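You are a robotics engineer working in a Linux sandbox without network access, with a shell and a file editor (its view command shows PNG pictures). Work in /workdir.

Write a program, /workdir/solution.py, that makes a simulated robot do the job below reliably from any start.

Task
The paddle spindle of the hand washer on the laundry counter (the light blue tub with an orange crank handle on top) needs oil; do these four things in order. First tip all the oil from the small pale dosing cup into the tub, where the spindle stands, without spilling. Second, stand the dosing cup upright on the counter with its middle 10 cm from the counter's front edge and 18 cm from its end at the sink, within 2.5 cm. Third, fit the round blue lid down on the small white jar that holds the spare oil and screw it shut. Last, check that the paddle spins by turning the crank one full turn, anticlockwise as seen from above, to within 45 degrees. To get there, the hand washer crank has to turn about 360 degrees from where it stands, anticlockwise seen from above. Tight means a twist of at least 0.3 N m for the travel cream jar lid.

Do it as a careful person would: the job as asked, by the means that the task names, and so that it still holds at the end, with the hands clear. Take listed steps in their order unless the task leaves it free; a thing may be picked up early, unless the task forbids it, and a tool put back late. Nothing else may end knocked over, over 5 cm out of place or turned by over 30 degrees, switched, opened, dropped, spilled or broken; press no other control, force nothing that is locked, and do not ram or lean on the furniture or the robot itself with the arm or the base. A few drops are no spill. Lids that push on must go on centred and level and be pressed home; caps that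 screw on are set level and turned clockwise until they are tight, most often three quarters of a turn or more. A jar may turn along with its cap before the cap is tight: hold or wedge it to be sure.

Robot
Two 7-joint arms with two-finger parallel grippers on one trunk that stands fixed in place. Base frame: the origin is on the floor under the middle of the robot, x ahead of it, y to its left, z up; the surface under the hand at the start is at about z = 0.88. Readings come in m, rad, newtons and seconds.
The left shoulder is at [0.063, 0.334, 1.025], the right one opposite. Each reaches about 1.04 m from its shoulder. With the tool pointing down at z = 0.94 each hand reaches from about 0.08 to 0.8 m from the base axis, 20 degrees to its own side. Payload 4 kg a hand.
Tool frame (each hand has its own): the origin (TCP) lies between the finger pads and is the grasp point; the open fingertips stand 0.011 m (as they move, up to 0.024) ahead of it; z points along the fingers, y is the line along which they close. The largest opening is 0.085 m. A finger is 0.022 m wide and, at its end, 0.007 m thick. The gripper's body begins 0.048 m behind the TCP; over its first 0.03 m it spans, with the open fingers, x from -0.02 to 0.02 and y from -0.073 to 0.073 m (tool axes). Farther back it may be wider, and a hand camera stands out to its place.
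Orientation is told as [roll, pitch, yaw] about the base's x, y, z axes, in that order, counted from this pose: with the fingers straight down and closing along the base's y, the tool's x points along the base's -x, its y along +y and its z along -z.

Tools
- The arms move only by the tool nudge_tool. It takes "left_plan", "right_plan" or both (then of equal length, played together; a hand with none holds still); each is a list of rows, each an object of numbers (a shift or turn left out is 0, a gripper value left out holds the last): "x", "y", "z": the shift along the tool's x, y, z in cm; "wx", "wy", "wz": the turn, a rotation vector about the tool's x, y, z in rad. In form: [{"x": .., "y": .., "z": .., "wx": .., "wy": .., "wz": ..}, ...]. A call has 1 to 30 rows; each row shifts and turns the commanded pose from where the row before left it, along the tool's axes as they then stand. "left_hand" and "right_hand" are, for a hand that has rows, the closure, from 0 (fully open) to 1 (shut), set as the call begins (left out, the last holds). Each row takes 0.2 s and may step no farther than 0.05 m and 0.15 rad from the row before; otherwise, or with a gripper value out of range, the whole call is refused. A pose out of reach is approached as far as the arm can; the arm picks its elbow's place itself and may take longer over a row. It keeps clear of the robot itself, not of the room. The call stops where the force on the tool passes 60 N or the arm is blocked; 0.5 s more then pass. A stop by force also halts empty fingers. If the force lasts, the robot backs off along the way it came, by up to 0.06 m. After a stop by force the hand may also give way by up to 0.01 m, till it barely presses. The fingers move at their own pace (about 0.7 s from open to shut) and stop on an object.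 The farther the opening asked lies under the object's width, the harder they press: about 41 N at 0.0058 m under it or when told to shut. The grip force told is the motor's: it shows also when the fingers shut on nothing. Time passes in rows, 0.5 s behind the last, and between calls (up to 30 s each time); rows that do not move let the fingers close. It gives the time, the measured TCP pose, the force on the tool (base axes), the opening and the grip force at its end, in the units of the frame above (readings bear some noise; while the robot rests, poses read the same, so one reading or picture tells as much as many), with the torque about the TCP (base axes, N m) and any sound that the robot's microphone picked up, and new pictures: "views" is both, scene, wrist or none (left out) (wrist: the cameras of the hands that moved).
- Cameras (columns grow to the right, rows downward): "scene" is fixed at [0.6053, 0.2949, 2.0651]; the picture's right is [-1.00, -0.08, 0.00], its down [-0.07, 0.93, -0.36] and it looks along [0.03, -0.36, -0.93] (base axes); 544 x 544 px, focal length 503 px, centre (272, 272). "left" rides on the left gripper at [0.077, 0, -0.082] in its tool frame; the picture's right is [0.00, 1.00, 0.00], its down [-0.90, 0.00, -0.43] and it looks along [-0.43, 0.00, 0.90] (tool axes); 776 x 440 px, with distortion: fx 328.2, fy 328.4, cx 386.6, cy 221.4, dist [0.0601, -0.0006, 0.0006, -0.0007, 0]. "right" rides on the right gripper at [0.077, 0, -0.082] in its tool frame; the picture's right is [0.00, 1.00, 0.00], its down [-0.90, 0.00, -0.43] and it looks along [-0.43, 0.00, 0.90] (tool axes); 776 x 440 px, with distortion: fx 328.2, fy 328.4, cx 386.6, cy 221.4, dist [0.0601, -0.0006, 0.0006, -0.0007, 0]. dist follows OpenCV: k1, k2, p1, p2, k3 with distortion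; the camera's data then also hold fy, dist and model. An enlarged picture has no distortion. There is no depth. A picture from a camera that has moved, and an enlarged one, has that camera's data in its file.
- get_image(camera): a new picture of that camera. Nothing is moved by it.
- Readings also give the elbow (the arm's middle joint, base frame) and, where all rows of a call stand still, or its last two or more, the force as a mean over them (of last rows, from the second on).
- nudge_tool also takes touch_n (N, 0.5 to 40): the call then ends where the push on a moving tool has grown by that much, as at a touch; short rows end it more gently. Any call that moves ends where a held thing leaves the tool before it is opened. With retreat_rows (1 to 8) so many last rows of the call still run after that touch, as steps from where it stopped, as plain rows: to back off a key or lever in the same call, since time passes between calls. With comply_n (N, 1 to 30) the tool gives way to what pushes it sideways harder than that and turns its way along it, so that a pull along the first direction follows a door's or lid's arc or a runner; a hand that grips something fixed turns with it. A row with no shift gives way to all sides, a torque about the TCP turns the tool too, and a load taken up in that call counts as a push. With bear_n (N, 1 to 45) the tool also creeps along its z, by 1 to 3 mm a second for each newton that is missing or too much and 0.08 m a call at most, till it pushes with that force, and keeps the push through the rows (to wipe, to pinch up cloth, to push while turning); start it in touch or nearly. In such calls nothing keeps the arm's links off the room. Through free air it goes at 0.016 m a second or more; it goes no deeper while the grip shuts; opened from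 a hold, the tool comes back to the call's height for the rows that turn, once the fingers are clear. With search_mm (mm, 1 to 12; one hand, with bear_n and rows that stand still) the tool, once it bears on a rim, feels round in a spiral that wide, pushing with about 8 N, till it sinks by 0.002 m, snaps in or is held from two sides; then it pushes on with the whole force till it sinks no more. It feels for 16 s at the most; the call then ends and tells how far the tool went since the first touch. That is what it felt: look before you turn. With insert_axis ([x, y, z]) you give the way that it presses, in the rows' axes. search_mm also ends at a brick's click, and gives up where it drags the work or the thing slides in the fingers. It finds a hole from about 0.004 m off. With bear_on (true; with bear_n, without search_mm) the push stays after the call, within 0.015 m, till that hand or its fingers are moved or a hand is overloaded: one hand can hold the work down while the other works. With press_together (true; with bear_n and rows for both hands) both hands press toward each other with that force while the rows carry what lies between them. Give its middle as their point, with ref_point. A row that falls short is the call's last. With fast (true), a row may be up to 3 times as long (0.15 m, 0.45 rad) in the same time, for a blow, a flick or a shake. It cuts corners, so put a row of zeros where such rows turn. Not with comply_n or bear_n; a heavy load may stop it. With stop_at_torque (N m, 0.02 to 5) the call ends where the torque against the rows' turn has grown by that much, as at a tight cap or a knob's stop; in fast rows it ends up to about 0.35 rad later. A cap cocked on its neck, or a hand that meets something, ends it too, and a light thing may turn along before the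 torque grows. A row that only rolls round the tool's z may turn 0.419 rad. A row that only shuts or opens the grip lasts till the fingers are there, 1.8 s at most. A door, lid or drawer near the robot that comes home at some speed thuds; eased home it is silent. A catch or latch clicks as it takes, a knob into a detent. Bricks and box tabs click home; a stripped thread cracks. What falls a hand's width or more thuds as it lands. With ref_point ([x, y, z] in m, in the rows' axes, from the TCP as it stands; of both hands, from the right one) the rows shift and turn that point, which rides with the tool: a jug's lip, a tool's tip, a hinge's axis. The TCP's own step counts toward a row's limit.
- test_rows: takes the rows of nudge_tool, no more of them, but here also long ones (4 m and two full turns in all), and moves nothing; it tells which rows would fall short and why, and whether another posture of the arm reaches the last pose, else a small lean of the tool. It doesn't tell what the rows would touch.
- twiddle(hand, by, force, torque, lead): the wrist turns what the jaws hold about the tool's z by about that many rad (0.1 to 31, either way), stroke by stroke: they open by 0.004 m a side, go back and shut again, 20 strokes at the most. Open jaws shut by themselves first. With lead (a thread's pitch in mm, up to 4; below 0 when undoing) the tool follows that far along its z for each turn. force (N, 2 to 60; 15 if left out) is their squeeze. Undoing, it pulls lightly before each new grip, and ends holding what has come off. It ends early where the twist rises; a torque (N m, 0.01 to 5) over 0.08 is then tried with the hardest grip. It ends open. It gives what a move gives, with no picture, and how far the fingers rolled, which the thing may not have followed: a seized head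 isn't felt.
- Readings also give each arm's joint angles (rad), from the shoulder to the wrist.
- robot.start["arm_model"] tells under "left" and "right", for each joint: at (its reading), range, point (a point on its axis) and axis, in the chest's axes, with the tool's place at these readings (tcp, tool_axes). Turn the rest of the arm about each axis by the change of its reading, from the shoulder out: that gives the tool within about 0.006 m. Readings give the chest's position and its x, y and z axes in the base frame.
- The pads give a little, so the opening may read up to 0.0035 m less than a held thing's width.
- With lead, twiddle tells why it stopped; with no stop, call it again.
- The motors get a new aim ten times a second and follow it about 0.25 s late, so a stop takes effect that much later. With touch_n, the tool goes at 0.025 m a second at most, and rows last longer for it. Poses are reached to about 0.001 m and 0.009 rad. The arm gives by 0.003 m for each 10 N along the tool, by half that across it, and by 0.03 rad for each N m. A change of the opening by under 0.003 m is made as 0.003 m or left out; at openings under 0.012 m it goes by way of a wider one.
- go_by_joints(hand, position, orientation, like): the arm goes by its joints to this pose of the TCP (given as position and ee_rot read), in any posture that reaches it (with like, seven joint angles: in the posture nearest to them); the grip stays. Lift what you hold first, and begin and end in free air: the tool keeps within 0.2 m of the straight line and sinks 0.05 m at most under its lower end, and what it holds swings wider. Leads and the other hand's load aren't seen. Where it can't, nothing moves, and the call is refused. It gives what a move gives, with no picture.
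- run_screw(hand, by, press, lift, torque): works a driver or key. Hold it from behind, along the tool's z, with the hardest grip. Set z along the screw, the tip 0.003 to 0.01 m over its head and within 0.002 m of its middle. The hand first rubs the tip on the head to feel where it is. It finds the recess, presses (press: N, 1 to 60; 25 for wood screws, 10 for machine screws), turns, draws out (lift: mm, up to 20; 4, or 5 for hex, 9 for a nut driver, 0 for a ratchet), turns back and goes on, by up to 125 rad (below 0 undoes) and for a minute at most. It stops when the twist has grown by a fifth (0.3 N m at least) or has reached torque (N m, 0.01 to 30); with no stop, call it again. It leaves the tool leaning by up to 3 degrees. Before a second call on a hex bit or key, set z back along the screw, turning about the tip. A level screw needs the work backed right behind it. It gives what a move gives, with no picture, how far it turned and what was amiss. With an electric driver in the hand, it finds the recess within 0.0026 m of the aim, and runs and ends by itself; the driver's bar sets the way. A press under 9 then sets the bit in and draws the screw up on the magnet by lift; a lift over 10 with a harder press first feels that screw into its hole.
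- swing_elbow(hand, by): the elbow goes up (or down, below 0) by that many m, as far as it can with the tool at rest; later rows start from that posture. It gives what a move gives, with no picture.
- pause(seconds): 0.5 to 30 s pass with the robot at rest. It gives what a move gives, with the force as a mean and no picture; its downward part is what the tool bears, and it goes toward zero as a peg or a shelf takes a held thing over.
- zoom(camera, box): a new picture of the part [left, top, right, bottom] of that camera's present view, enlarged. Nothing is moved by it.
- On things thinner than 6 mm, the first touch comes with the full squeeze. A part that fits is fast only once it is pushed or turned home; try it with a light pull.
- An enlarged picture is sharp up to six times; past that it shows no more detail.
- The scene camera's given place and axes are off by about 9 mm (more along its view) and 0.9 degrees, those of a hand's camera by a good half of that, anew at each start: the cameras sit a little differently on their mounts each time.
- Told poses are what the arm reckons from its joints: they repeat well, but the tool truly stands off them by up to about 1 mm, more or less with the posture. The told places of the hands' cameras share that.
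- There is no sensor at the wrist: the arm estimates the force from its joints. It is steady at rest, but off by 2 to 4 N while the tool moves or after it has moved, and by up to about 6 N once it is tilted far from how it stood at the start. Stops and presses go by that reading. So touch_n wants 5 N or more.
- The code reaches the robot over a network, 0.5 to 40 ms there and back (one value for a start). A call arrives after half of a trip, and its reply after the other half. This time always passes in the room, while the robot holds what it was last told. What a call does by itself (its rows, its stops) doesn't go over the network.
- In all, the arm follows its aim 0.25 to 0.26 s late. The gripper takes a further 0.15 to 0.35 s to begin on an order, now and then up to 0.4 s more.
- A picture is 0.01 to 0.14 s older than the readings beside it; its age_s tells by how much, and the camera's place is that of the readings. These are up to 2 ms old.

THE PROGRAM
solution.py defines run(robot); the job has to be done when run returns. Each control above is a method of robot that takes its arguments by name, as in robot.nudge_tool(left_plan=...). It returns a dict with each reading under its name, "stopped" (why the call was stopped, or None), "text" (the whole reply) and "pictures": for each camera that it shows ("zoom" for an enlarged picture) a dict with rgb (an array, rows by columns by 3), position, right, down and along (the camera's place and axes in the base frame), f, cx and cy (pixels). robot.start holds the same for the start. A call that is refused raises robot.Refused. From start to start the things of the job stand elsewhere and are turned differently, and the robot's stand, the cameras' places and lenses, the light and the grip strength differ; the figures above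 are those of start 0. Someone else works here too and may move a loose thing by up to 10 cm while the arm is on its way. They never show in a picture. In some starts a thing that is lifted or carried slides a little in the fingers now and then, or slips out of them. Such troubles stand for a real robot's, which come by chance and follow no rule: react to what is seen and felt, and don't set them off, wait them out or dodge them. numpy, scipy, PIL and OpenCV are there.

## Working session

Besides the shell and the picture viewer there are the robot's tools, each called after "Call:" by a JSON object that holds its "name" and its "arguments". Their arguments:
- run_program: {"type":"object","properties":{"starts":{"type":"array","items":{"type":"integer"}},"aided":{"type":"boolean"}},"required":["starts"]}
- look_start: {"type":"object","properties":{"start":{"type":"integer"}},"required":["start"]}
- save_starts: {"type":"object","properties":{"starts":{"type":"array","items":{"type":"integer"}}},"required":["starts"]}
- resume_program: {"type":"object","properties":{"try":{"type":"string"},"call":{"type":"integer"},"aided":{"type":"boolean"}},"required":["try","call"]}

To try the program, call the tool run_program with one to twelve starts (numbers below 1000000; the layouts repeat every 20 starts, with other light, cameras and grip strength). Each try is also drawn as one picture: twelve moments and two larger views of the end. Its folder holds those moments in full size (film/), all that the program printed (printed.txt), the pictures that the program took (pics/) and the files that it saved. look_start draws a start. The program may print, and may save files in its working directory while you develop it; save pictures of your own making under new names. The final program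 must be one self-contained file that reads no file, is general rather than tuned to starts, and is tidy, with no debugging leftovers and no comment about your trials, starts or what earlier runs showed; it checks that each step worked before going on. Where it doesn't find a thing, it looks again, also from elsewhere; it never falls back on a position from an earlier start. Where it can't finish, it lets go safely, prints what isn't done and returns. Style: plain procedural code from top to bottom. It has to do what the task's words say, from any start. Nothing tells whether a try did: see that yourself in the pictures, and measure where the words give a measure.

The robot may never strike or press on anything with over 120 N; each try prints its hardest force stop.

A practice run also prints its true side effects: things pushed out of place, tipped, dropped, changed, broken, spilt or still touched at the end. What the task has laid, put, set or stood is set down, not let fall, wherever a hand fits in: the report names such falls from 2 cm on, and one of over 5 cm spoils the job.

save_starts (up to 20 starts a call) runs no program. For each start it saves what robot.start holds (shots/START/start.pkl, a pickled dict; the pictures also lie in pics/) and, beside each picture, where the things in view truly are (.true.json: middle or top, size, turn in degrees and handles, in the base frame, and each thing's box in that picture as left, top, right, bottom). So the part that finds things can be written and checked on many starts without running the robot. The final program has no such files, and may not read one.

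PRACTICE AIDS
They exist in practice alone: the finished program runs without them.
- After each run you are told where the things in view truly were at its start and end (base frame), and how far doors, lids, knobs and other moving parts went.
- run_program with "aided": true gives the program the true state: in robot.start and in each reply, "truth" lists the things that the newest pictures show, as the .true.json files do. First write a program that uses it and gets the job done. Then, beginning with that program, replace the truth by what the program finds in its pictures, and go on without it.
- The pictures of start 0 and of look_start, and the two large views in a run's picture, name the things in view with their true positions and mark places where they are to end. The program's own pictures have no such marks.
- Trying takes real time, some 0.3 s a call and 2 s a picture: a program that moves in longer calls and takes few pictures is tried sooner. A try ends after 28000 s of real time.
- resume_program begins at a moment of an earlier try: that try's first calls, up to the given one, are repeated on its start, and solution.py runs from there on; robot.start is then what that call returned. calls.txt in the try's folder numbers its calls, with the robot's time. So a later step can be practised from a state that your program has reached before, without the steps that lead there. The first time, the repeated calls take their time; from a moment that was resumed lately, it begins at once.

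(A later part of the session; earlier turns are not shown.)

Call:
{"name": "run_program", "arguments": {"starts": [250,251,252,253,254,255,256,257,258,259]}}

```text
start 250: the program ran to its end; ended at 282 s after 118 calls; force stops 0; side effects: none; picture: runs/083_start250/film.png
truly, at the start (base frame, m): dosing cup middle [0.307, -0.211, 0.908], turned -138.0 degrees; hand washer middle [0.677, -0.218, 0.98], turned 71.0 degrees; laundry counter top [0.428, 0.38, 0.88], turned -90.0 degrees; travel cream jar middle [0.344, 0.339, 0.903], turned 165.0 degrees; hand washer crank middle [0.702, -0.227, 1.028], turned to 0.0 degrees (shut 0.0, open 360.0); blue sock middle [0.428, 0.085, 0.883], its own corners [[0.477, 0.161, 0.883], [0.419, 0.184, 0.883], [0.35, 0.018, 0.883], [0.406, -0.029, 0.883]], 100% lying open; scouring sponge middle [0.4, -0.32, 0.896]; travel cream jar lid middle [0.58, 0.06, 0.886], turned 90.0 degrees
truly, at the end (base frame, m): dosing cup middle [0.381, -0.188, 0.908], turned -132.0 degrees; hand washer middle [0.673, -0.222, 0.98], turned 75.0 degrees; laundry counter top [0.428, 0.38, 0.88], turned -90.0 degrees; travel cream jar middle [0.347, 0.339, 0.903], turned 157.0 degrees; hand washer crank middle [0.698, -0.229, 1.028], turned to 360.7 degrees (shut 0.0, open 360.0); travel cream jar lid middle [0.347, 0.339, 0.924], turned -159.0 degrees; red sock middle [0.536, 0.304, 0.883], its own corners [[0.557, 0.392, 0.883], [0.494, 0.394, 0.883], [0.486, 0.215, 0.883], [0.555, 0.189, 0.883]], 100% lying open; green flannel middle [0.437, 0.553, 0.883], its own corners [[0.574, 0.411, 0.886], [0.581, 0.671, 0.888], [0.317, 0.685, 0.883], [0.309, 0.425, 0.883]], 100% lying open; canvas shoe middle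 [0.7, 0.48, 0.943], turned 98.0 degrees; mould remover spray trigger middle [0.867, 0.0, 1.105], turned to -0.0 degrees (shut 0.0, open 20.0); laundry soap bar middle [0.66, 0.17, 0.893], turned 90.0 degrees; blue sock middle [0.428, 0.085, 0.883], its own corners [[0.477, 0.161, 0.883], [0.419, 0.184, 0.883], [0.35, 0.018, 0.883], [0.406, -0.029, 0.883]], 100% lying open
truly, parts that move: hand washer crank turns from 0 (shut) to 360 (open) degrees: 0 at the start, 0 to 360.7 on the way, 360.7 at the end; tap spout turns from 0 (shut) to 60 (open) degrees: 0 at the start, 0 to 0 on the way, 0 at the end; mould remover spray trigger turns from 0 (shut) to 20 (open) degrees: -0 at the start, -0 to -0 on the way, -0 at the end; hot tap turns from 0 (shut) to 85 (open) degrees: 0 at the start, 0 to 0 on the way, 0 at the end
Done: pour the oil into the tub.
Done: stand the cup at its place.
Done: screw the lid on the jar.
Done: turn the crank once.

start 251: the program ran to its end; ended at 280 s after 118 calls; force stops 0; side effects: none; picture: runs/083_start251/film.png
truly, at the start (base frame, m): dosing cup middle [0.354, 0.142, 0.908], turned 63.0 degrees; hand washer middle [0.666, -0.233, 0.98], turned -178.0 degrees; laundry counter top [0.428, 0.38, 0.88], turned -90.0 degrees; travel cream jar middle [0.328, 0.29, 0.903], turned 89.0 degrees; hand washer crank middle [0.665, -0.207, 1.028], turned to -0.0 degrees (shut 0.0, open 360.0); blue sock middle [0.428, 0.085, 0.883], its own corners [[0.477, 0.161, 0.883], [0.419, 0.184, 0.883], [0.35, 0.018, 0.883], [0.406, -0.029, 0.883]], 100% lying open; scouring sponge middle [0.4, -0.32, 0.896]; travel cream jar lid middle [0.58, 0.06, 0.886], turned 90.0 degrees
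truly, at the end (base frame, m): dosing cup middle [0.379, -0.189, 0.908], turned -57.0 degrees; hand washer middle [0.669, -0.232, 0.98], turned -175.0 degrees; laundry counter top [0.428, 0.38, 0.88], turned -90.0 degrees; travel cream jar middle [0.329, 0.29, 0.903], turned 78.0 degrees; hand washer crank middle [0.667, -0.206, 1.028], turned to 357.7 degrees (shut 0.0, open 360.0); red sock middle [0.536, 0.304, 0.883], its own corners [[0.557, 0.392, 0.883], [0.494, 0.394, 0.883], [0.486, 0.215, 0.883], [0.555, 0.189, 0.883]], 100% lying open; green flannel middle [0.437, 0.553, 0.883], its own corners [[0.574, 0.411, 0.886], [0.581, 0.671, 0.888], [0.317, 0.685, 0.883], [0.309, 0.425, 0.883]], 100% lying open; travel cream jar lid middle [0.329, 0.29, 0.924], turned -173.0 degrees; canvas shoe middle [0.7, 0.48, 0.943], turned 98.0 degrees; laundry soap bar middle [0.66, 0.17, 0.893], turned 90.0 degrees; mould remover spray trigger middle [0.867, 0.0, 1.105], turned to -0.0 degrees (shut 0.0, open 20.0); blue sock middle [0.428, 0.085, 0.883], its own corners [[0.477, 0.161, 0.883], [0.419, 0.184, 0.883], [0.35, 0.018, 0.883], [0.406, -0.029, 0.883]], 100% lying open
truly, parts that move: hand washer crank turns from 0 (shut) to 360 (open) degrees: -0 at the start, -0.6 to 357.7 on the way, 357.7 at the end; tap spout turns from 0 (shut) to 60 (open) degrees: 0 at the start, 0 to 0 on the way, 0 at the end; mould remover spray trigger turns from 0 (shut) to 20 (open) degrees: -0 at the start, -0 to -0 on the way, -0 at the end; top middle laundry counter drawer slides from 0 (shut) to 380 (open) mm: 0 at the start, 0 to 0 on the way, 0 at the end; hot tap turns from 0 (shut) to 85 (open) degrees: 0 at the start, 0 to 0 on the way, 0 at the end
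Done: pour the oil into the tub.
Done: stand the cup at its place.
Done: screw the lid on the jar.
Done: turn the crank once.

start 252: the program ran to its end; ended at 282 s after 118 calls; force stops 0; side effects: none; picture: runs/083_start252/film.png
truly, at the start (base frame, m): dosing cup middle [0.461, 0.0, 0.908], turned -19.0 degrees; hand washer middle [0.736, -0.18, 0.98], turned -150.0 degrees; laundry counter top [0.478, 0.43, 0.88], turned -90.0 degrees; travel cream jar middle [0.386, 0.382, 0.903], turned 106.0 degrees; hand washer crank middle [0.723, -0.157, 1.028], turned to -0.0 degrees (shut 0.0, open 360.0); blue sock middle [0.478, 0.135, 0.883], its own corners [[0.528, 0.211, 0.883], [0.469, 0.234, 0.883], [0.4, 0.068, 0.883], [0.456, 0.023, 0.881]], 100% lying open; scouring sponge middle [0.45, -0.27, 0.896]
truly, at the end (base frame, m): dosing cup middle [0.43, -0.139, 0.908], turned -36.0 degrees; hand washer middle [0.735, -0.179, 0.98], turned -150.0 degrees; laundry counter top [0.478, 0.43, 0.88], turned -90.0 degrees; travel cream jar middle [0.388, 0.384, 0.903], turned 87.0 degrees; hand washer crank middle [0.722, -0.156, 1.028], turned to 359.2 degrees (shut 0.0, open 360.0); travel cream jar lid middle [0.388, 0.384, 0.924], turned -170.0 degrees; red sock middle [0.586, 0.354, 0.883], its own corners [[0.607, 0.442, 0.883], [0.544, 0.444, 0.883], [0.536, 0.264, 0.883], [0.605, 0.239, 0.883]], 100% lying open; green flannel middle [0.487, 0.603, 0.883], its own corners [[0.625, 0.461, 0.886], [0.631, 0.72, 0.888], [0.367, 0.734, 0.883], [0.359, 0.474, 0.883]], 100% lying open; canvas shoe middle [0.75, 0.53, 0.943], turned 98.0 degrees; laundry soap bar middle [0.71, 0.22, 0.893], turned 90.0 degrees; mould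 remover spray trigger middle [0.917, 0.05, 1.105], turned to -0.0 degrees (shut 0.0, open 20.0); blue sock middle [0.478, 0.135, 0.883], its own corners [[0.528, 0.211, 0.883], [0.469, 0.234, 0.883], [0.4, 0.068, 0.883], [0.456, 0.021, 0.883]], 100% lying open
truly, parts that move: hand washer crank turns from 0 (shut) to 360 (open) degrees: -0 at the start, -0 to 359.2 on the way, 359.2 at the end; tap spout turns from 0 (shut) to 60 (open) degrees: 0 at the start, 0 to 0 on the way, 0 at the end; mould remover spray trigger turns from 0 (shut) to 20 (open) degrees: -0 at the start, -0 to -0 on the way, -0 at the end; top middle laundry counter drawer slides from 0 (shut) to 380 (open) mm: 0 at the start, 0 to 0 on the way, 0 at the end; hot tap turns from 0 (shut) to 85 (open) degrees: 0 at the start, 0 to 0 on the way, 0 at the end
Done: pour the oil into the tub.
Done: stand the cup at its place.
Done: screw the lid on the jar.
Done: turn the crank once.

start 253: the program ran to its end; ended at 304 s after 126 calls; force stops 0; side effects: none; picture: runs/083_start253/film.png
truly, at the start (base frame, m): dosing cup middle [0.399, -0.04, 0.908], turned -20.0 degrees; hand washer middle [0.682, -0.169, 0.98], turned -7.0 degrees; laundry counter top [0.378, 0.43, 0.88], turned -90.0 degrees; travel cream jar middle [0.304, 0.367, 0.903], turned 26.0 degrees; hand washer crank middle [0.679, -0.196, 1.028], turned to -0.0 degrees (shut 0.0, open 360.0); blue sock middle [0.378, 0.135, 0.883], its own corners [[0.428, 0.211, 0.883], [0.369, 0.234, 0.883], [0.3, 0.068, 0.883], [0.356, 0.021, 0.883]], 100% lying open; scouring sponge middle [0.35, -0.27, 0.896]; travel cream jar lid middle [0.53, 0.11, 0.886], turned 90.0 degrees
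truly, at the end (base frame, m): dosing cup middle [0.331, -0.138, 0.908], turned -27.0 degrees; hand washer middle [0.628, -0.183, 0.98], turned -6.0 degrees; laundry counter top [0.378, 0.43, 0.88], turned -90.0 degrees; travel cream jar middle [0.306, 0.367, 0.903], turned 0.0 degrees; hand washer crank middle [0.625, -0.21, 1.028], turned to 359.7 degrees (shut 0.0, open 360.0); red sock middle [0.486, 0.354, 0.883], its own corners [[0.507, 0.442, 0.883], [0.444, 0.444, 0.883], [0.436, 0.264, 0.883], [0.505, 0.239, 0.883]], 100% lying open; travel cream jar lid middle [0.306, 0.367, 0.924], turned -173.0 degrees; canvas shoe middle [0.65, 0.53, 0.943], turned 98.0 degrees; green flannel middle [0.387, 0.603, 0.883], its own corners [[0.525, 0.461, 0.886], [0.531, 0.72, 0.888], [0.267, 0.734, 0.883], [0.259, 0.474, 0.883]], 100% lying open; laundry soap bar middle [0.61, 0.22, 0.893], turned 90.0 degrees; scrubbing brush middle [0.73, 0.217, 0.922], turned 95.0 degrees; mould remover spray trigger middle [0.817, 0.05, 1.105], turned to -0.0 degrees (shut 0.0, open 20.0); blue sock middle [0.378, 0.135, 0.883], its own corners [[0.428, 0.211, 0.883], [0.369, 0.234, 0.883], [0.3, 0.068, 0.883], [0.356, 0.021, 0.883]], 100% lying open
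truly, parts that move: hand washer crank turns from 0 (shut) to 360 (open) degrees: -0 at the start, -0 to 359.7 on the way, 359.7 at the end; tap spout turns from 0 (shut) to 60 (open) degrees: 0 at the start, 0 to 0 on the way, 0 at the end; mould remover spray trigger turns from 0 (shut) to 20 (open) degrees: -0 at the start, -0 to -0 on the way, -0 at the end; top middle laundry counter drawer slides from 0 (shut) to 380 (open) mm: 0 at the start, 0 to 0 on the way, 0 at the end
Done: pour the oil into the tub.
Done: stand the cup at its place.
Done: screw the lid on the jar.
Done: turn the crank once.

start 254: the program ran to its end; ended at 286 s after 118 calls; force stops 0; side effects: none; picture: runs/083_start254/film.png
truly, at the start (base frame, m): dosing cup middle [0.336, 0.062, 0.908], turned 25.0 degrees; hand washer middle [0.621, -0.263, 0.98], turned -86.0 degrees; laundry counter top [0.428, 0.33, 0.88], turned -90.0 degrees; travel cream jar middle [0.318, 0.185, 0.903], turned -114.0 degrees; hand washer crank middle [0.594, -0.265, 1.028], turned to 0.0 degrees (shut 0.0, open 360.0); blue sock middle [0.428, 0.035, 0.883], its own corners [[0.477, 0.111, 0.883], [0.419, 0.134, 0.883], [0.35, -0.032, 0.883], [0.406, -0.079, 0.883]], 100% lying open; scouring sponge middle [0.4, -0.37, 0.896]; travel cream jar lid middle [0.58, 0.01, 0.886], turned 90.0 degrees; red sock middle [0.536, 0.254, 0.883], its own corners [[0.557, 0.342, 0.883], [0.494, 0.344, 0.883], [0.486, 0.165, 0.883], [0.555, 0.139, 0.883]], 100% lying open
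truly, at the end (base frame, m): dosing cup middle [0.38, -0.235, 0.908], turned -85.0 degrees; hand washer middle [0.621, -0.264, 0.98], turned -86.0 degrees; laundry counter top [0.428, 0.33, 0.88], turned -90.0 degrees; travel cream jar middle [0.319, 0.181, 0.903], turned -141.0 degrees; hand washer crank middle [0.594, -0.266, 1.028], turned to 359.7 degrees (shut 0.0, open 360.0); green flannel middle [0.437, 0.503, 0.883], its own corners [[0.574, 0.361, 0.886], [0.581, 0.621, 0.888], [0.317, 0.635, 0.883], [0.309, 0.375, 0.883]], 100% lying open; canvas shoe middle [0.7, 0.43, 0.943], turned 98.0 degrees; red sock middle [0.536, 0.254, 0.883], its own corners [[0.557, 0.342, 0.883], [0.494, 0.344, 0.883], [0.486, 0.165, 0.883], [0.555, 0.139, 0.883]], 100% lying open; travel cream jar lid middle [0.319, 0.181, 0.924], turned 154.0 degrees; laundry soap bar middle [0.66, 0.12, 0.893], turned 90.0 degrees; scouring sponge middle [0.4, -0.37, 0.896]
truly, parts that move: hand washer crank turns from 0 (shut) to 360 (open) degrees: 0 at the start, 0 to 359.7 on the way, 359.7 at the end; tap spout turns from 0 (shut) to 60 (open) degrees: 0 at the start, 0 to 0 on the way, 0 at the end; top middle laundry counter drawer slides from 0 (shut) to 380 (open) mm: 0 at the start, 0 to 0 on the way, 0 at the end
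Done: pour the oil into the tub.
Done: stand the cup at its place.
Done: screw the lid on the jar.
Done: turn the crank once.

start 255: the program ran to its end; ended at 341 s after 144 calls; force stops 0; side effects: none; picture: runs/083_start255/film.png
truly, at the start (base frame, m): dosing cup middle [0.499, 0.162, 0.909], turned -49.0 degrees; hand washer middle [0.665, -0.163, 0.98], turned 166.0 degrees; laundry counter top [0.428, 0.43, 0.88], turned -90.0 degrees; travel cream jar middle [0.304, 0.348, 0.903], turned -17.0 degrees; hand washer crank middle [0.672, -0.138, 1.028], turned to 0.0 degrees (shut 0.0, open 360.0); blue sock middle [0.428, 0.135, 0.883], its own corners [[0.477, 0.21, 0.883], [0.419, 0.234, 0.883], [0.35, 0.068, 0.883], [0.407, 0.021, 0.883]], 100% lying open; scouring sponge middle [0.4, -0.27, 0.896]; travel cream jar lid middle [0.58, 0.11, 0.886], turned 90.0 degrees
truly, at the end (base frame, m): dosing cup middle [0.379, -0.14, 0.908], turned -43.0 degrees; hand washer middle [0.664, -0.163, 0.98], turned 167.0 degrees; laundry counter top [0.428, 0.43, 0.88], turned -90.0 degrees; travel cream jar middle [0.304, 0.344, 0.903], turned -44.0 degrees; hand washer crank middle [0.671, -0.138, 1.028], turned to 356.7 degrees (shut 0.0, open 360.0); red sock middle [0.536, 0.354, 0.883], its own corners [[0.557, 0.442, 0.883], [0.494, 0.444, 0.883], [0.486, 0.264, 0.883], [0.555, 0.239, 0.883]], 100% lying open; travel cream jar lid middle [0.304, 0.344, 0.924], turned 180.0 degrees; canvas shoe middle [0.7, 0.53, 0.943], turned 98.0 degrees; green flannel middle [0.437, 0.603, 0.883], its own corners [[0.575, 0.461, 0.886], [0.581, 0.72, 0.888], [0.317, 0.734, 0.883], [0.309, 0.474, 0.883]], 100% lying open; laundry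 soap bar middle [0.66, 0.22, 0.893], turned 90.0 degrees; mould remover spray trigger middle [0.867, 0.05, 1.105], turned to -0.0 degrees (shut 0.0, open 20.0); blue sock middle [0.43, 0.134, 0.883], its own corners [[0.479, 0.208, 0.883], [0.421, 0.233, 0.883], [0.354, 0.064, 0.883], [0.414, 0.019, 0.883]], 100% lying open; scrubbing brush middle [0.78, 0.217, 0.922], turned 95.0 degrees
truly, parts that move: hand washer crank turns from 0 (shut) to 360 (open) degrees: 0 at the start, -0.2 to 356.7 on the way, 356.7 at the end; tap spout turns from 0 (shut) to 60 (open) degrees: 0 at the start, 0 to 0 on the way, 0 at the end; top middle laundry counter drawer slides from 0 (shut) to 380 (open) mm: 0 at the start, 0 to 0 on the way, 0 at the end; mould remover spray trigger turns from 0 (shut) to 20 (open) degrees: -0 at the start, -0 to -0 on the way, -0 at the end
Done: pour the oil into the tub.
Done: stand the cup at its place.
Done: screw the lid on the jar.
Done: turn the crank once.

start 256: the program ran to its end; ended at 282 s after 118 calls; force stops 0; side effects: none; picture: runs/083_start256/film.png
truly, at the start (base frame, m): dosing cup middle [0.261, -0.15, 0.908], turned -37.0 degrees; hand washer middle [0.577, -0.286, 0.98], turned 71.0 degrees; laundry counter top [0.378, 0.33, 0.88], turned -90.0 degrees; travel cream jar middle [0.346, 0.315, 0.903], turned 21.0 degrees; hand washer crank middle [0.602, -0.295, 1.028], turned to -0.0 degrees (shut 0.0, open 360.0); blue sock middle [0.378, 0.035, 0.883], its own corners [[0.427, 0.111, 0.883], [0.369, 0.134, 0.883], [0.3, -0.032, 0.883], [0.356, -0.079, 0.883]], 100% lying open; scouring sponge middle [0.35, -0.37, 0.896]; travel cream jar lid middle [0.53, 0.01, 0.886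], turned 90.0 degrees; red sock middle [0.486, 0.254, 0.883], its own corners [[0.507, 0.342, 0.883], [0.444, 0.344, 0.883], [0.436, 0.165, 0.883], [0.505, 0.139, 0.883]], 100% lying open; laundry soap bar middle [0.61, 0.12, 0.893], turned 90.0 degrees
truly, at the end (base frame, m): dosing cup middle [0.33, -0.24, 0.908], turned -34.0 degrees; hand washer middle [0.574, -0.284, 0.98], turned 72.0 degrees; laundry counter top [0.378, 0.33, 0.88], turned -90.0 degrees; travel cream jar middle [0.347, 0.311, 0.903], turned -3.0 degrees; hand washer crank middle [0.599, -0.292, 1.028], turned to 358.1 degrees (shut 0.0, open 360.0); canvas shoe middle [0.65, 0.43, 0.943], turned 98.0 degrees; travel cream jar lid middle [0.347, 0.311, 0.925], turned -167.0 degrees; green flannel middle [0.387, 0.503, 0.883], its own corners [[0.524, 0.361, 0.886], [0.531, 0.621, 0.888], [0.267, 0.635, 0.883], [0.259, 0.375, 0.883]], 100% lying open; red sock middle [0.486, 0.254, 0.883], its own corners [[0.507, 0.342, 0.883], [0.444, 0.344, 0.883], [0.436, 0.165, 0.883], [0.505, 0.139, 0.883]], 100% lying open; laundry soap bar middle [0.61, 0.12, 0.893], turned 90.0 degrees; scouring sponge middle [0.35, -0.37, 0.896]
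truly, parts that move: hand washer crank turns from 0 (shut) to 360 (open) degrees: -0 at the start, -0 to 358.1 on the way, 358.1 at the end; tap spout turns from 0 (shut) to 60 (open) degrees: 0 at the start, 0 to 0 on the way, 0 at the end; right laundry counter door turns from 0 (shut) to 100 (open) degrees: 0 at the start, 0 to 0 on the way, 0 at the end; window sash turns from 0 (shut) to 80 (open) degrees: 0 at the start, 0 to 0 on the way, 0 at the end; hot tap turns from 0 (shut) to 85 (open) degrees: 0 at the start, 0 to 0 on the way, 0 at the end
Done: pour the oil into the tub.
Done: stand the cup at its place.
Done: screw the lid on the jar.
Done: turn the crank once.

start 257: the program ran to its end; ended at 295 s after 122 calls; force stops 0; side effects: none; picture: runs/083_start257/film.png
truly, at the start (base frame, m): dosing cup middle [0.469, -0.09, 0.908], turned -83.0 degrees; hand washer middle [0.686, -0.176, 0.98], turned -89.0 degrees; laundry counter top [0.378, 0.38, 0.88], turned -90.0 degrees; travel cream jar middle [0.293, 0.273, 0.903], turned 123.0 degrees; hand washer crank middle [0.659, -0.176, 1.028], turned to -0.0 degrees (shut 0.0, open 360.0); scouring sponge middle [0.35, -0.32, 0.896]; blue sock middle [0.378, 0.085, 0.883], its own corners [[0.427, 0.161, 0.883], [0.369, 0.184, 0.883], [0.3, 0.018, 0.883], [0.356, -0.029, 0.883]], 100% lying open; travel cream jar lid middle [0.53, 0.06, 0.886], turned 90.0 degrees; red sock middle [0.486, 0.304, 0.883], its own corners [[0.507, 0.392, 0.883], [0.444, 0.394, 0.883], [0.436, 0.215, 0.883], [0.505, 0.189, 0.883]], 100% lying open
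truly, at the end (base frame, m): hand washer middle [0.685, -0.182, 0.98], turned -87.0 degrees; laundry counter top [0.378, 0.38, 0.88], turned -90.0 degrees; travel cream jar middle [0.3, 0.25, 0.903], turned 94.0 degrees; hand washer crank middle [0.659, -0.181, 1.028], turned to 351.3 degrees (shut 0.0, open 360.0); canvas shoe middle [0.65, 0.48, 0.943], turned 98.0 degrees; red sock middle [0.486, 0.304, 0.883], its own corners [[0.507, 0.392, 0.883], [0.444, 0.394, 0.883], [0.436, 0.215, 0.883], [0.505, 0.189, 0.883]], 100% lying open; green flannel middle [0.387, 0.553, 0.883], its own corners [[0.524, 0.411, 0.886], [0.531, 0.671, 0.888], [0.267, 0.685, 0.883], [0.259, 0.425, 0.883]], 100% lying open; mould remover spray trigger middle [0.817, 0.0, 1.105], turned to -0.0 degrees (shut 0.0, open 20.0); travel cream jar lid middle [0.3, 0.25, 0.924], turned 171.0 degrees; laundry soap bar middle [0.61, 0.17, 0.893], turned 90.0 degrees; mould remover spray middle [0.78, 0.0, 1.015], turned -180.0 degrees; scrubbing brush middle [0.73, 0.167, 0.922], turned 95.0 degrees
truly, parts that move: hand washer crank turns from 0 (shut) to 360 (open) degrees: -0 at the start, -0 to 351.3 on the way, 351.3 at the end; mould remover spray trigger turns from 0 (shut) to 20 (open) degrees: -0 at the start, -0 to -0 on the way, -0 at the end; tap spout turns from 0 (shut) to 60 (open) degrees: 0 at the start, 0 to 0 on the way, 0 at the end; top middle laundry counter drawer slides from 0 (shut) to 380 (open) mm: 0 at the start, 0 to 0 on the way, 0 at the end
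Done: pour the oil into the tub.
Done: stand the cup at its place.
Done: screw the lid on the jar.
Done: turn the crank once.

start 258: the program ran to its end; ended at 309 s after 138 calls; force stops 0; side effects: none; picture: runs/083_start258/film.png
truly, at the start (base frame, m): dosing cup middle [0.254, 0.143, 0.908], turned 167.0 degrees; hand washer middle [0.62, -0.261, 0.98], turned -96.0 degrees; laundry counter top [0.378, 0.38, 0.88], turned -90.0 degrees; travel cream jar middle [0.363, 0.299, 0.903], turned 41.0 degrees; hand washer crank middle [0.593, -0.258, 1.028], turned to 0.0 degrees (shut 0.0, open 360.0); blue sock middle [0.378, 0.085, 0.883], its own corners [[0.427, 0.161, 0.883], [0.369, 0.184, 0.883], [0.3, 0.018, 0.883], [0.356, -0.029, 0.883]], 100% lying open; scouring sponge middle [0.35, -0.32, 0.896]; travel cream jar lid middle [0.53, 0.06, 0.886], turned 90.0 degrees; red sock middle [0.486, 0.304, 0.883], its own corners [[0.507, 0.392, 0.883], [0.444, 0.394, 0.883], [0.436, 0.215, 0.883], [0.505, 0.189, 0.883]], 100% lying open; laundry soap bar middle [0.61, 0.17, 0.893], turned 90.0 degrees
truly, at the end (base frame, m): dosing cup middle [0.331, -0.188, 0.908], turned -138.0 degrees; hand washer middle [0.618, -0.26, 0.98], turned -96.0 degrees; laundry counter top [0.378, 0.38, 0.88], turned -90.0 degrees; travel cream jar middle [0.366, 0.3, 0.903], turned 35.0 degrees; hand washer crank middle [0.592, -0.257, 1.028], turned to 358.1 degrees (shut 0.0, open 360.0); travel cream jar lid middle [0.366, 0.3, 0.924], turned -162.0 degrees; canvas shoe middle [0.65, 0.48, 0.943], turned 98.0 degrees; red sock middle [0.486, 0.304, 0.883], its own corners [[0.507, 0.392, 0.883], [0.444, 0.394, 0.883], [0.436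, 0.215, 0.883], [0.505, 0.189, 0.883]], 100% lying open; green flannel middle [0.387, 0.553, 0.883], its own corners [[0.524, 0.411, 0.886], [0.531, 0.671, 0.888], [0.267, 0.685, 0.883], [0.259, 0.425, 0.883]], 100% lying open; laundry soap bar middle [0.61, 0.17, 0.893], turned 90.0 degrees; scrubbing brush middle [0.73, 0.167, 0.922], turned 95.0 degrees; mould remover spray trigger middle [0.817, 0.0, 1.105], turned to -0.0 degrees (shut 0.0, open 20.0)
truly, parts that move: hand washer crank turns from 0 (shut) to 360 (open) degrees: 0 at the start, -1.4 to 358.1 on the way, 358.1 at the end; mould remover spray trigger turns from 0 (shut) to 20 (open) degrees: -0 at the start, -0 to -0 on the way, -0 at the end; tap spout turns from 0 (shut) to 60 (open) degrees: 0 at the start, 0 to 0 on the way, 0 at the end; hot tap turns from 0 (shut) to 85 (open) degrees: 0 at the start, 0 to 0 on the way, 0 at the end
Done: pour the oil into the tub.
Once more: the cup slipped out of the fingers.
Done: stand the cup at its place.
Done: screw the lid on the jar.
Done: turn the crank once.

start 259: the program ran to its end; ended at 279 s after 118 calls; force stops 0; side effects: none; picture: runs/083_start259/film.png
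truly, at the start (base frame, m): dosing cup middle [0.455, 0.09, 0.908], turned 13.0 degrees; hand washer middle [0.546, -0.204, 0.98], turned 92.0 degrees; laundry counter top [0.378, 0.43, 0.88], turned -90.0 degrees; travel cream jar middle [0.266, 0.291, 0.903], turned 135.0 degrees; hand washer crank middle [0.573, -0.203, 1.028], turned to 0.0 degrees (shut 0.0, open 360.0); blue sock middle [0.378, 0.135, 0.883], its own corners [[0.428, 0.211, 0.883], [0.369, 0.234, 0.883], [0.3, 0.068, 0.883], [0.356, 0.021, 0.883]], 100% lying open; scouring sponge middle [0.35, -0.27, 0.896]; travel cream jar lid middle [0.53, 0.11, 0.886], turned 90.0 degrees; red sock middle [0.486, 0.354, 0.883], its own corners [[0.507, 0.442, 0.883], [0.444, 0.444, 0.883], [0.436, 0.264, 0.883], [0.505, 0.239, 0.883]], 100% lying open
truly, at the end (base frame, m): dosing cup middle [0.33, -0.141, 0.908], turned -92.0 degrees; hand washer middle [0.544, -0.205, 0.98], turned 93.0 degrees; laundry counter top [0.378, 0.43, 0.88], turned -90.0 degrees; travel cream jar middle [0.268, 0.29, 0.903], turned 129.0 degrees; hand washer crank middle [0.571, -0.204, 1.028], turned to 359.5 degrees (shut 0.0, open 360.0); red sock middle [0.486, 0.354, 0.883], its own corners [[0.507, 0.442, 0.883], [0.444, 0.444, 0.883], [0.436, 0.264, 0.883], [0.505, 0.239, 0.883]], 100% lying open; canvas shoe middle [0.65, 0.53, 0.943], turned 98.0 degrees; green flannel middle [0.387, 0.603, 0.883], its own corners [[0.525, 0.461, 0.886], [0.531, 0.72, 0.888], [0.267, 0.734, 0.883], [0.259, 0.474, 0.883]], 100% lying open; laundry soap bar middle [0.61, 0.22, 0.893], turned 90.0 degrees; travel cream jar lid middle [0.268, 0.29, 0.924], turned -165.0 degrees; scrubbing brush middle [0.73, 0.217, 0.922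], turned 95.0 degrees; blue sock middle [0.378, 0.135, 0.883], its own corners [[0.428, 0.211, 0.883], [0.369, 0.234, 0.883], [0.3, 0.068, 0.883], [0.356, 0.021, 0.883]], 100% lying open; scouring sponge middle [0.35, -0.27, 0.896]
truly, parts that move: hand washer crank turns from 0 (shut) to 360 (open) degrees: 0 at the start, 0 to 359.8 on the way, 359.5 at the end; tap spout turns from 0 (shut) to 60 (open) degrees: 0 at the start, 0 to 0 on the way, 0 at the end; top middle laundry counter drawer slides from 0 (shut) to 380 (open) mm: 0 at the start, 0 to 0 on the way, 0 at the end
Done: pour the oil into the tub.
Done: stand the cup at its place.
Done: screw the lid on the jar.
Done: turn the crank once.
```

View /workdir/runs/083_start257/film.png

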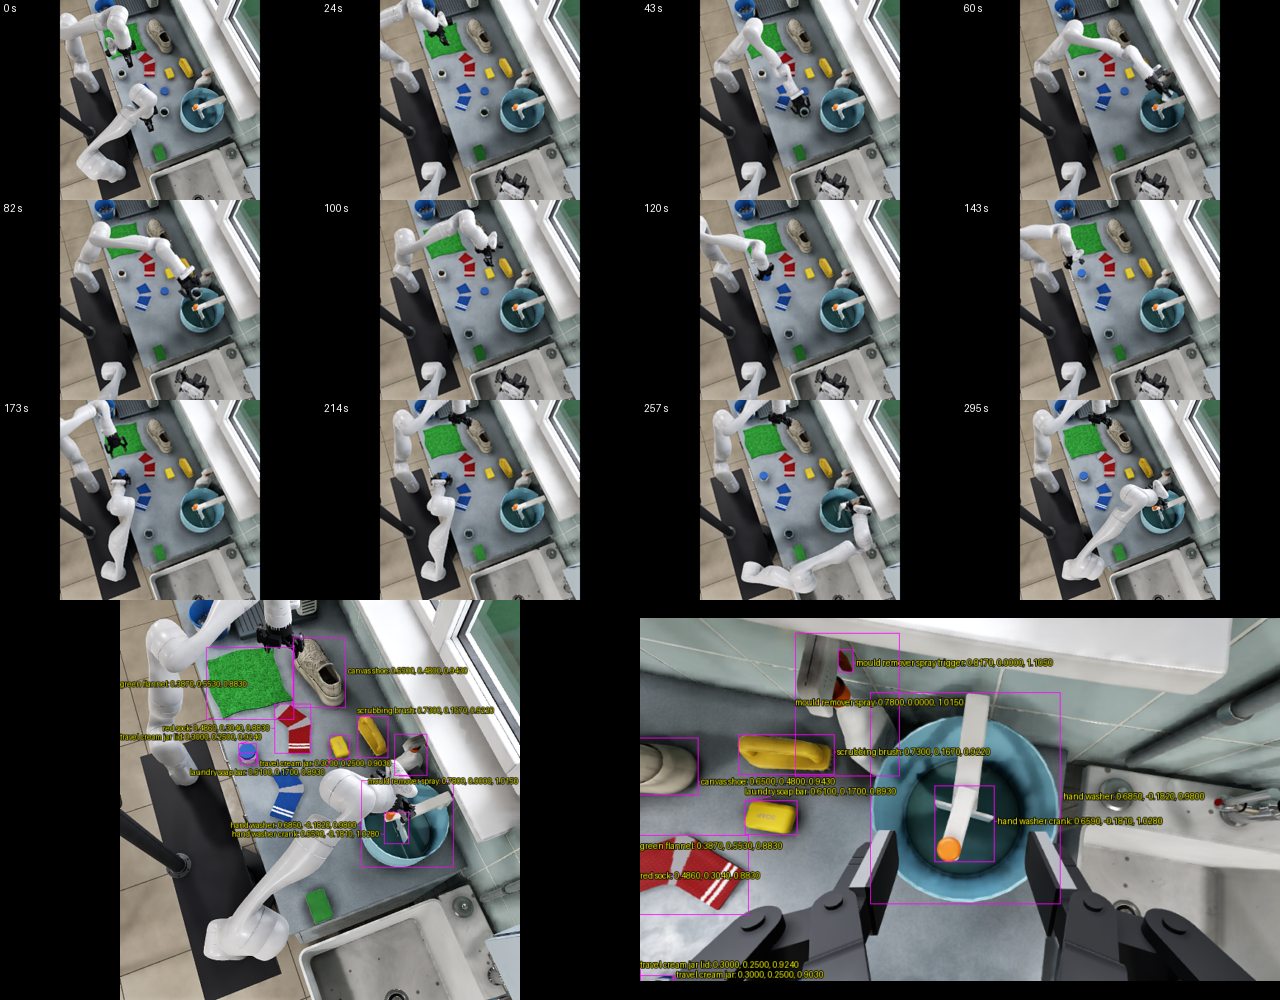

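```bash
cd /workdir/runs; sed -n 50,122p 083_start257/calls.txt | sed 's/ s nudge_tool//' | tr '\n' ';'; echo; ls 083_start257/pics | grep png | tr '\n' ' '
```

```text
50 112.8;51 114.2;52 114.9;53 116.5;54 120.2;55 120.9;56 122.7;57 126.6;58 128.0;59 131.1;60 134.3;61 137.4;62 138.9;63 140.0;64 140.7;65 142.8;66 143.5;67 148.2;68 151.5;69 158.1 s go_by_joints;70 163.4 s go_by_joints;71 169.1;72 169.9;73 171.4;74 173.2;75 175.7;76 177.5;77 186.0;78 187.9;79 190.1;80 191.8;81 203.0;82 205.2;83 206.3;84 208.8;85 209.7;86 213.1;87 214.3;88 215.9;89 216.6;90 217.7;91 223.4;92 224.2 s go_by_joints;93 229.5 s go_by_joints;94 231.6;95 232.3;96 233.9;97 237.8;98 239.3;99 243.1;100 244.8;101 248.8;102 250.3;103 255.4;104 257.1;105 260.3;106 261.8;107 266.9;108 268.2;109 271.6;110 272.9;111 278.0;112 278.7;113 280.6;114 284.3;115 285.0;116 286.3;117 288.4;118 289.7;119 290.4;120 292.1;121 294.2;122 294.9;
000_left.png 000_right.png 000_scene.png 002_left.png 002_right.png 005_left.png 005_right.png 007_left.png 007_right.png 010_left.png 010_right.png 012_left.png 012_right.png 021_right.png 022_left.png 027_left.png 032_right.png 036_right.png 048_left.png 055_left.png 063_right.png 064_left.png 069_left.png 073_left.png 087_left.png 116_right.png 123_right.png 154_right.png 
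```

```bash
cd /workdir; cat dev/main.py dev/wrap.py > solution.py
```

```text
(no output)
```

Call:
{"name": "run_program", "arguments": {"starts": [257], "aided": true}}

```text
start 257: the program ran to its end; ended at 320 s after 135 calls; force stops 0; side effects: none; picture: runs/084_start257/film.png
truly, at the start (base frame, m): dosing cup middle [0.469, -0.09, 0.908], turned -83.0 degrees; hand washer middle [0.686, -0.176, 0.98], turned -89.0 degrees; laundry counter top [0.378, 0.38, 0.88], turned -90.0 degrees; travel cream jar middle [0.293, 0.273, 0.903], turned 123.0 degrees; hand washer crank middle [0.659, -0.176, 1.028], turned to -0.0 degrees (shut 0.0, open 360.0); scouring sponge middle [0.35, -0.32, 0.896]; blue sock middle [0.378, 0.085, 0.883], its own corners [[0.427, 0.161, 0.883], [0.369, 0.184, 0.883], [0.3, 0.018, 0.883], [0.356, -0.029, 0.883]], 100% lying open; travel cream jar lid middle [0.53, 0.06, 0.886], turned 90.0 degrees; red sock middle [0.486, 0.304, 0.883], its own corners [[0.507, 0.392, 0.883], [0.444, 0.394, 0.883], [0.436, 0.215, 0.883], [0.505, 0.189, 0.883]], 100% lying open
truly, at the end (base frame, m): dosing cup middle [0.328, -0.192, 0.908], turned -163.0 degrees; hand washer middle [0.618, -0.168, 0.98], turned -87.0 degrees; laundry counter top [0.378, 0.38, 0.88], turned -90.0 degrees; travel cream jar middle [0.304, 0.248, 0.903], turned 90.0 degrees; hand washer crank middle [0.591, -0.167, 1.028], turned to 352.0 degrees (shut 0.0, open 360.0); canvas shoe middle [0.65, 0.48, 0.943], turned 98.0 degrees; red sock middle [0.486, 0.304, 0.883], its own corners [[0.507, 0.392, 0.883], [0.444, 0.394, 0.883], [0.436, 0.215, 0.883], [0.505, 0.189, 0.883]], 100% lying open; green flannel middle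 [0.387, 0.553, 0.883], its own corners [[0.524, 0.411, 0.886], [0.531, 0.671, 0.888], [0.267, 0.685, 0.883], [0.259, 0.425, 0.883]], 100% lying open; travel cream jar lid middle [0.304, 0.248, 0.924], turned 164.0 degrees; mould remover spray trigger middle [0.817, 0.0, 1.105], turned to -0.0 degrees (shut 0.0, open 20.0); laundry soap bar middle [0.61, 0.17, 0.893], turned 90.0 degrees; scrubbing brush middle [0.73, 0.167, 0.922], turned 95.0 degrees; mould remover spray middle [0.78, 0.0, 1.015], turned -180.0 degrees
truly, parts that move: hand washer crank turns from 0 (shut) to 360 (open) degrees: -0 at the start, -0.1 to 352.2 on the way, 352 at the end; mould remover spray trigger turns from 0 (shut) to 20 (open) degrees: -0 at the start, -0 to -0 on the way, -0 at the end; tap spout turns from 0 (shut) to 60 (open) degrees: 0 at the start, 0 to 0 on the way, 0 at the end; top middle laundry counter drawer slides from 0 (shut) to 380 (open) mm: 0 at the start, 0 to 0 on the way, 0 at the end
Done: pour the oil into the tub.
Done: stand the cup at its place.
Done: screw the lid on the jar.
Done: turn the crank once.
```

```bash
cd /workdir; cp dev/main.py solution.py; grep -E "tighten_lid|MOVED|start_lid|free_grip" runs/084_start257/log.txt | tail -42 | cut -c1-260
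```

```text
67 start_lid:800 l t150.7 [0.2932, 0.2735, 0.9425] q [0.6,-0.0,0.3,2.3,0.0,0.9,-0.9] F [0.2, 0.0, 11.7] M [-0.17, -0.14, -0.03] w 0.0576 19.8 {left: 13, bear_n: 11.7, stop_at_torque: 0.6, ref_point: [0.0, -0.0, 0.011]} 
68 start_lid:800 l t153.8 [0.2931, 0.2733, 0.9416] q [0.6,-0.0,0.3,2.3,0.0,0.9,0.4] F [-0.2, 1.5, 10.9] M [-0.12, -0.06, 0.07] w 0.0576 20.1 {left: 13, bear_n: 11.7, stop_at_torque: 0.6, ref_point: [0.0, -0.0, 0.011]} 
69 start_lid:800 l t156.9 [0.2935, 0.2729, 0.9406] q [0.6,-0.0,0.3,2.3,0.0,0.9,1.7] F [-1.3, 0.0, 11.0] M [-0.16, -0.37, 0.0] w 0.0576 20.0 {left: 13, bear_n: 11.7, stop_at_torque: 0.6, ref_point: [0.0, -0.0, 0.011]} 
70 start_lid:802 l t158.7 [0.2935, 0.2728, 0.9407] q [0.6,-0.0,0.3,2.3,0.0,0.9,1.7] F [-1.8, -0.9, -0.7] M [-0.03, -0.34, -0.01] w 0.0799 0.2 {left: 1, left_hand: 0.059} 
71 start_lid:803 l t159.8 [0.2918, 0.2736, 0.9959] q [0.6,-0.1,0.3,2.1,0.0,1.1,1.7] F [-2.6, -0.3, -0.4] M [-0.08, -0.34, -0.13] w 0.0799 0.0 {left: 3} 
72 start_lid:803 l t160.6 [0.2933, 0.2731, 1.0002] q [0.6,-0.1,0.3,2.1,0.0,1.1,1.7] F [-0.8, 0.4, -0.7] M [-0.2, -0.06, -0.14] w 0.0799 0.1 {left: 1} 
73 start_lid:805 l t162.7 [0.2691, 0.3058, 1.0197] q [0.4,-0.2,0.2,2.1,0.0,1.2,0.8] F [-2.6, 0.2, -0.1] M [-0.09, -0.45, -0.07] w 0.0799 0.1 {left: 8} 
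74 start_lid:806 l t163.4 [0.2692, 0.3057, 1.0198] q [0.4,-0.2,0.2,2.1,0.0,1.2,0.8] F [-2.5, 0.2, -0.1] M [-0.09, -0.41, -0.05] w 0.0799 0.1 {left: 1, views: wrist} 
  > free_grip 69 off 0 lean 62 clear 0.125 0.0s
75 tighten_lid:823 l t168.1 [0.3208, 0.3562, 1.0419] q [-0.1,0.0,0.6,2.0,-0.5,1.4,-0.9] F [-1.9, 1.3, -1.0] M [-0.43, -0.24, 0.0] w 0.0799 0.0 {left: 21} 
79 tighten_lid:825 r t189.6 [0.2914, 0.2645, 0.9498] q [0.9,0.6,-0.4,2.1,-0.2,-0.7,0.4] F [3.3, 0.3, -2.9] M [0.18, -0.03, 0.39] w 0.0853 0.0 {right: 26} 
80 tighten_lid:826 r t191.1 [0.2926, 0.2643, 0.902] q [0.9,0.7,-0.4,2.1,-0.2,-0.8,0.3] F [3.2, 0.2, -1.6] M [0.29, -0.06, 0.38] w 0.0853 0.1 {right: 5} 
81 tighten_lid:827 r t192.7 [0.2924, 0.2642, 0.9023] q [0.9,0.7,-0.4,2.1,-0.2,-0.8,0.3] F [3.9, -0.6, -2.0] M [0.37, 0.0, 0.52] w 0.0562 19.9 {right: 1, right_hand: 1.0} 
82 tighten_lid:829 l t195.2 [0.2925, 0.2812, 0.9406] q [0.0,0.0,0.5,2.4,-0.6,1.0,-0.8] F [-2.0, -0.7, -0.2] M [0.07, -0.15, 0.25] w 0.0799 0.1 {left: 10} 
83 tighten_lid:832 l t197.0 [0.2935, 0.2818, 0.9416] q [0.0,0.0,0.5,2.4,-0.6,1.0,-0.8] F [0.9, 1.1, 0.5] M [-0.21, -0.26, 0.09] w 0.0583 20.2 {left: 1, left_hand: 1.0} 
84 tighten_lid:834 l t204.8 [0.301, 0.2764, 0.9412] q [0.1,0.3,0.4,2.0,-0.4,1.3,-0.3] F [3.7, -3.6, -1.4] M [-0.4, 0.22, 0.36] w 0.0583 19.8 {left: 30, stop_at_torque: 0.8} 
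85 tighten_lid:838 l t206.9 [0.3014, 0.2758, 0.941] q [0.1,0.3,0.4,2.0,-0.4,1.3,-0.3] F [-1.1, 1.6, -0.4] M [-0.28, -0.04, 0.11] w 0.0752 0.0 {left: 1, left_hand: 0.118} 
86 tighten_lid:842 l t209.0 [0.2907, 0.2835, 0.9408] q [0.0,0.1,0.5,2.4,-0.6,1.0,-0.8] F [-1.0, 0.4, -0.8] M [-0.17, -0.15, -0.06] w 0.0752 0.0 {left: 8} 
87 tighten_lid:832 l t210.8 [0.2915, 0.2838, 0.9414] q [0.0,0.1,0.5,2.4,-0.6,1.0,-0.8] F [-1.5, -0.6, 2.0] M [-0.05, -0.33, 0.03] w 0.0565 19.4 {left: 1, left_hand: 1.0} 
88 tighten_lid:834 l t220.7 [0.3092, 0.2817, 0.9454] q [0.1,0.3,0.3,2.0,-0.3,1.3,-0.3] F [13.3, 6.8, 10.4] M [-0.21, -0.13, 0.21] w 0.0443 18.3 {left: 30, stop_at_torque: 0.8} 
   MOVED travel cream jar [0.294, 0.267, 0.904] -> [0.285, 0.261, 0.903] 0
   MOVED travel cream jar lid [0.294, 0.267, 0.925] -> [0.285, 0.261, 0.924] 0
89 tighten_lid:838 l t221.8 [0.3005, 0.2781, 0.9401] q [0.1,0.3,0.3,2.0,-0.3,1.3,-0.3] F [-0.1, 1.2, -1.4] M [-0.22, 0.05, 0.11] w 0.0756 0.1 {left: 1, left_hand: 0.118} 
   MOVED travel cream jar [0.285, 0.261, 0.903] -> [0.293, 0.263, 0.904] 0
   MOVED travel cream jar lid [0.285, 0.261, 0.924] -> [0.293, 0.263, 0.925] 0
90 tighten_lid:842 l t224.2 [0.2928, 0.282, 0.9416] q [0.0,0.0,0.5,2.4,-0.6,1.0,-0.8] F [-1.0, -0.6, -0.5] M [-0.07, -0.08, -0.11] w 0.0756 0.0 {left: 9} 
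91 tighten_lid:832 l t226.0 [0.2918, 0.2813, 0.9418] q [0.0,0.0,0.5,2.4,-0.6,1.0,-0.8] F [-2.9, -1.3, -0.4] M [-0.16, -0.11, -0.03] w 0.0565 19.9 {left: 1, left_hand: 1.0} 
92 tighten_lid:834 l t227.1 [0.2933, 0.2816, 0.9419] q [0.0,0.1,0.5,2.4,-0.6,1.0,-0.8] F [-2.5, 0.1, 0.7] M [-0.2, -0.23, -0.1] w 0.0565 19.7 {left: 30, stop_at_torque: 0.8} stopped in row 3 (left hand): the torque grew by the amount asked; the commanded pose 
93 tighten_lid:838 l t228.2 [0.2933, 0.2816, 0.9419] q [0.0,0.1,0.5,2.4,-0.6,1.0,-0.8] F [-1.1, -0.2, -0.2] M [-0.16, -0.16, -0.05] w 0.0752 0.1 {left: 1, left_hand: 0.118} 
94 tighten_lid:842 l t228.9 [0.2933, 0.2815, 0.9407] q [0.0,0.1,0.5,2.4,-0.6,1.0,-0.8] F [-2.3, 0.2, -0.4] M [-0.19, -0.44, 0.12] w 0.0752 0.0 {left: 1} 
95 tighten_lid:832 l t230.7 [0.2928, 0.2813, 0.9411] q [0.0,0.1,0.5,2.4,-0.6,1.0,-0.8] F [-2.3, -0.7, -0.1] M [0.08, -0.3, 0.1] w 0.0565 19.8 {left: 1, left_hand: 1.0} 
96 tighten_lid:834 l t232.0 [0.2938, 0.2818, 0.9411] q [0.0,0.1,0.5,2.3,-0.6,1.0,-0.8] F [-1.0, -0.1, 0.4] M [0.16, -0.21, -0.05] w 0.0565 19.2 {left: 30, stop_at_torque: 0.8} stopped in row 4 (left hand): the torque grew by the amount asked; the commanded pos
97 tighten_lid:838 l t233.1 [0.2936, 0.2818, 0.9411] q [0.0,0.1,0.5,2.4,-0.6,1.0,-0.8] F [-1.4, -1.1, -0.2] M [0.13, -0.21, 0.04] w 0.0752 0.1 {left: 1, left_hand: 0.118} 
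98 tighten_lid:843 l t234.2 [0.2936, 0.2818, 0.9411] q [0.0,0.1,0.5,2.4,-0.6,1.0,-0.8] F [-1.4, -1.1, -0.2] M [0.13, -0.24, 0.04] w 0.0803 0.0 {left: 1, left_hand: 0.059} 
99 tighten_lid:845 l t235.8 [0.3207, 0.3559, 1.0415] q [-0.1,0.0,0.6,2.0,-0.5,1.4,-0.9] F [-0.6, 0.8, -0.1] M [-0.18, -0.12, -0.12] w 0.0803 0.1 {left: 5} 
100 tighten_lid:846 l t239.1 [0.5006, 0.4205, 1.1592] q [0.1,0.3,0.4,1.1,-0.1,1.7,-0.6] F [-1.6, -0.1, -1.2] M [-0.23, -0.34, -0.03] w 0.0803 0.1 {left: 14} 
101 tighten_lid:847 r t240.4 [0.2949, 0.2638, 0.9016] q [1.0,0.7,-0.4,2.1,-0.2,-0.8,0.4] F [3.8, 0.3, -1.2] M [0.15, 0.05, 0.32] w 0.0853 0.1 {right: 1, right_hand: 0.0} 
   MOVED travel cream jar [0.296, 0.262, 0.904] -> [0.304, 0.248, 0.903] 0
   MOVED travel cream jar lid [0.296, 0.263, 0.925] -> [0.304, 0.248, 0.924] 0
102 tighten_lid:848 r t242.1 [0.2952, 0.2638, 1.0013] q [1.0,0.5,-0.3,2.1,-0.4,-0.5,0.4] F [1.9, 1.4, -2.8] M [0.51, -0.04, 0.29] w 0.0853 0.0 {right: 6} 
103 tighten_lid:851 r t242.8 [0.295, 0.2639, 1.0016] q [1.0,0.5,-0.3,2.1,-0.4,-0.5,0.4] F [2.0, 1.2, -2.9] M [0.54, -0.01, 0.32] w 0.0853 0.1 {right: 1, views: wrist} 
   MOVED hand washer [0.613, -0.161, 0.98] -> [0.615, -0.167, 0.98] 0
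```

```bash
cd /workdir; md5sum solution.py dev/main.py dev/main_v7.py; ls runs | tail -3; sed -n 60,90p dev/wrap.py | cut -c1-220; grep -n "def tighten_lid" -A42 dev/main.py
```

```text
8daa49b1f7a360e72b8a9a38071c8b27  solution.py
8daa49b1f7a360e72b8a9a38071c8b27  dev/main.py
8daa49b1f7a360e72b8a9a38071c8b27  dev/main_v7.py
083_start258
083_start259
084_start257
_spy("find_washer", _washer)
_spy("find_counter", lambda a, r: f"{r} {PLACE.get('corner')} {PLACE.get('inward')} " + (f"TRUE {np.array(_T['laundry counter']['top'][:2]) - [.148, .75]}" if "laundry counter" in _T else ""))
def _truth(robot, cam="scene"):
    return {t["name"]: t for t in robot.get_image(camera=cam)["truth"]}
_run = run
def run(robot):
    robot = _Robot(robot)
    try: (experiment if "experiment" in globals() else _run)(robot)
    except Exception:
        import traceback; t = traceback.format_exc(); _log(t); print("CRASH", t.strip().split("\n")[-1])
813:def tighten_lid(robot):
814-    """The right hand holds the jar while the left, leaning out of its way, turns the lid tight."""
815-    jar = at(PLACE["jar"], 0)
816-    heading, lean = free_grip("right", jar + 0.902 * UP, (62,), 0, 0.265, obstacles("jar", "lid"))
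817-    hold, hold_axes = jar + 0.902 * UP - 0.008 * way(heading), aim(heading, lean)
818-    lead = np.clip(bearing(SHOULDER["left"], jar) + 135 - heading, -10, 30)
819-    R = aim(heading + 180 + lead, 30, 180)
820-    grasp = jar + 0.9255 * UP - 0.018 * R[:, 2]
821-    stroke = [swung(grasp, R, jar, -angle) for angle in np.arange(0, lead + 31, 2)]
822-    waiting = grasp + 0.08 * way(heading) + 0.1 * UP
823-    go(robot, "left", [(waiting, R)])
824-    straighten(robot, "right", BENT_BACK)
825-    travel(robot, "right", hold + 0.05 * UP, hold_axes)
826-    go(robot, "right", [(hold, hold_axes)], step=0.01)
827-    if abs(grip(robot, "right", 0) - 0.054) > 0.006:
828-        raise Stuck("the right hand didn't get hold of the jar")
829-    go(robot, "left", [(grasp - 0.04 * R[:, 2], R), (grasp, R)], step=0.015)
830-    firm_strokes = 0
831-    for _ in range(12):
832-        if abs(grip(robot, "left", 0) - 0.058) > 0.004:
833-            break
834-        stopped = move(robot, {"left": stroke[1:]}, stop_at_torque=0.8)
835-        if stopped and "torque" not in stopped:
836-            break
837-        twist = NOW["left_moment"][2]
838-        grip(robot, "left", 0.075)
839-        firm_strokes += bool(stopped) or twist - NOW["left_moment"][2] > 0.3  # in a weak hold the jar slips first
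840-        if firm_strokes == 2:
841-            break
842-        go(robot, "left", stroke[:1])
843-    grip(robot, "left", 0.08)
844-    p, turned = pose("left")
845-    go(robot, "left", [(p - 0.05 * turned[:, 2], turned), (waiting, R)])
846-    travel(robot, "left", *station(*REST["left"]))
847-    grip(robot, "right", 0.085)
848-    rise(robot, "right", 0.1)
849-    if firm_strokes < 2:
850-        raise Stuck("the lid didn't come tight")
851-    if measure(*look(robot, "right"), "lid", jar, reach=0.02, top=SEATED_LID) is None:
852-        raise Stuck("the lid isn't seen on the jar")
853-
854-
855-def close_jar(robot):
```

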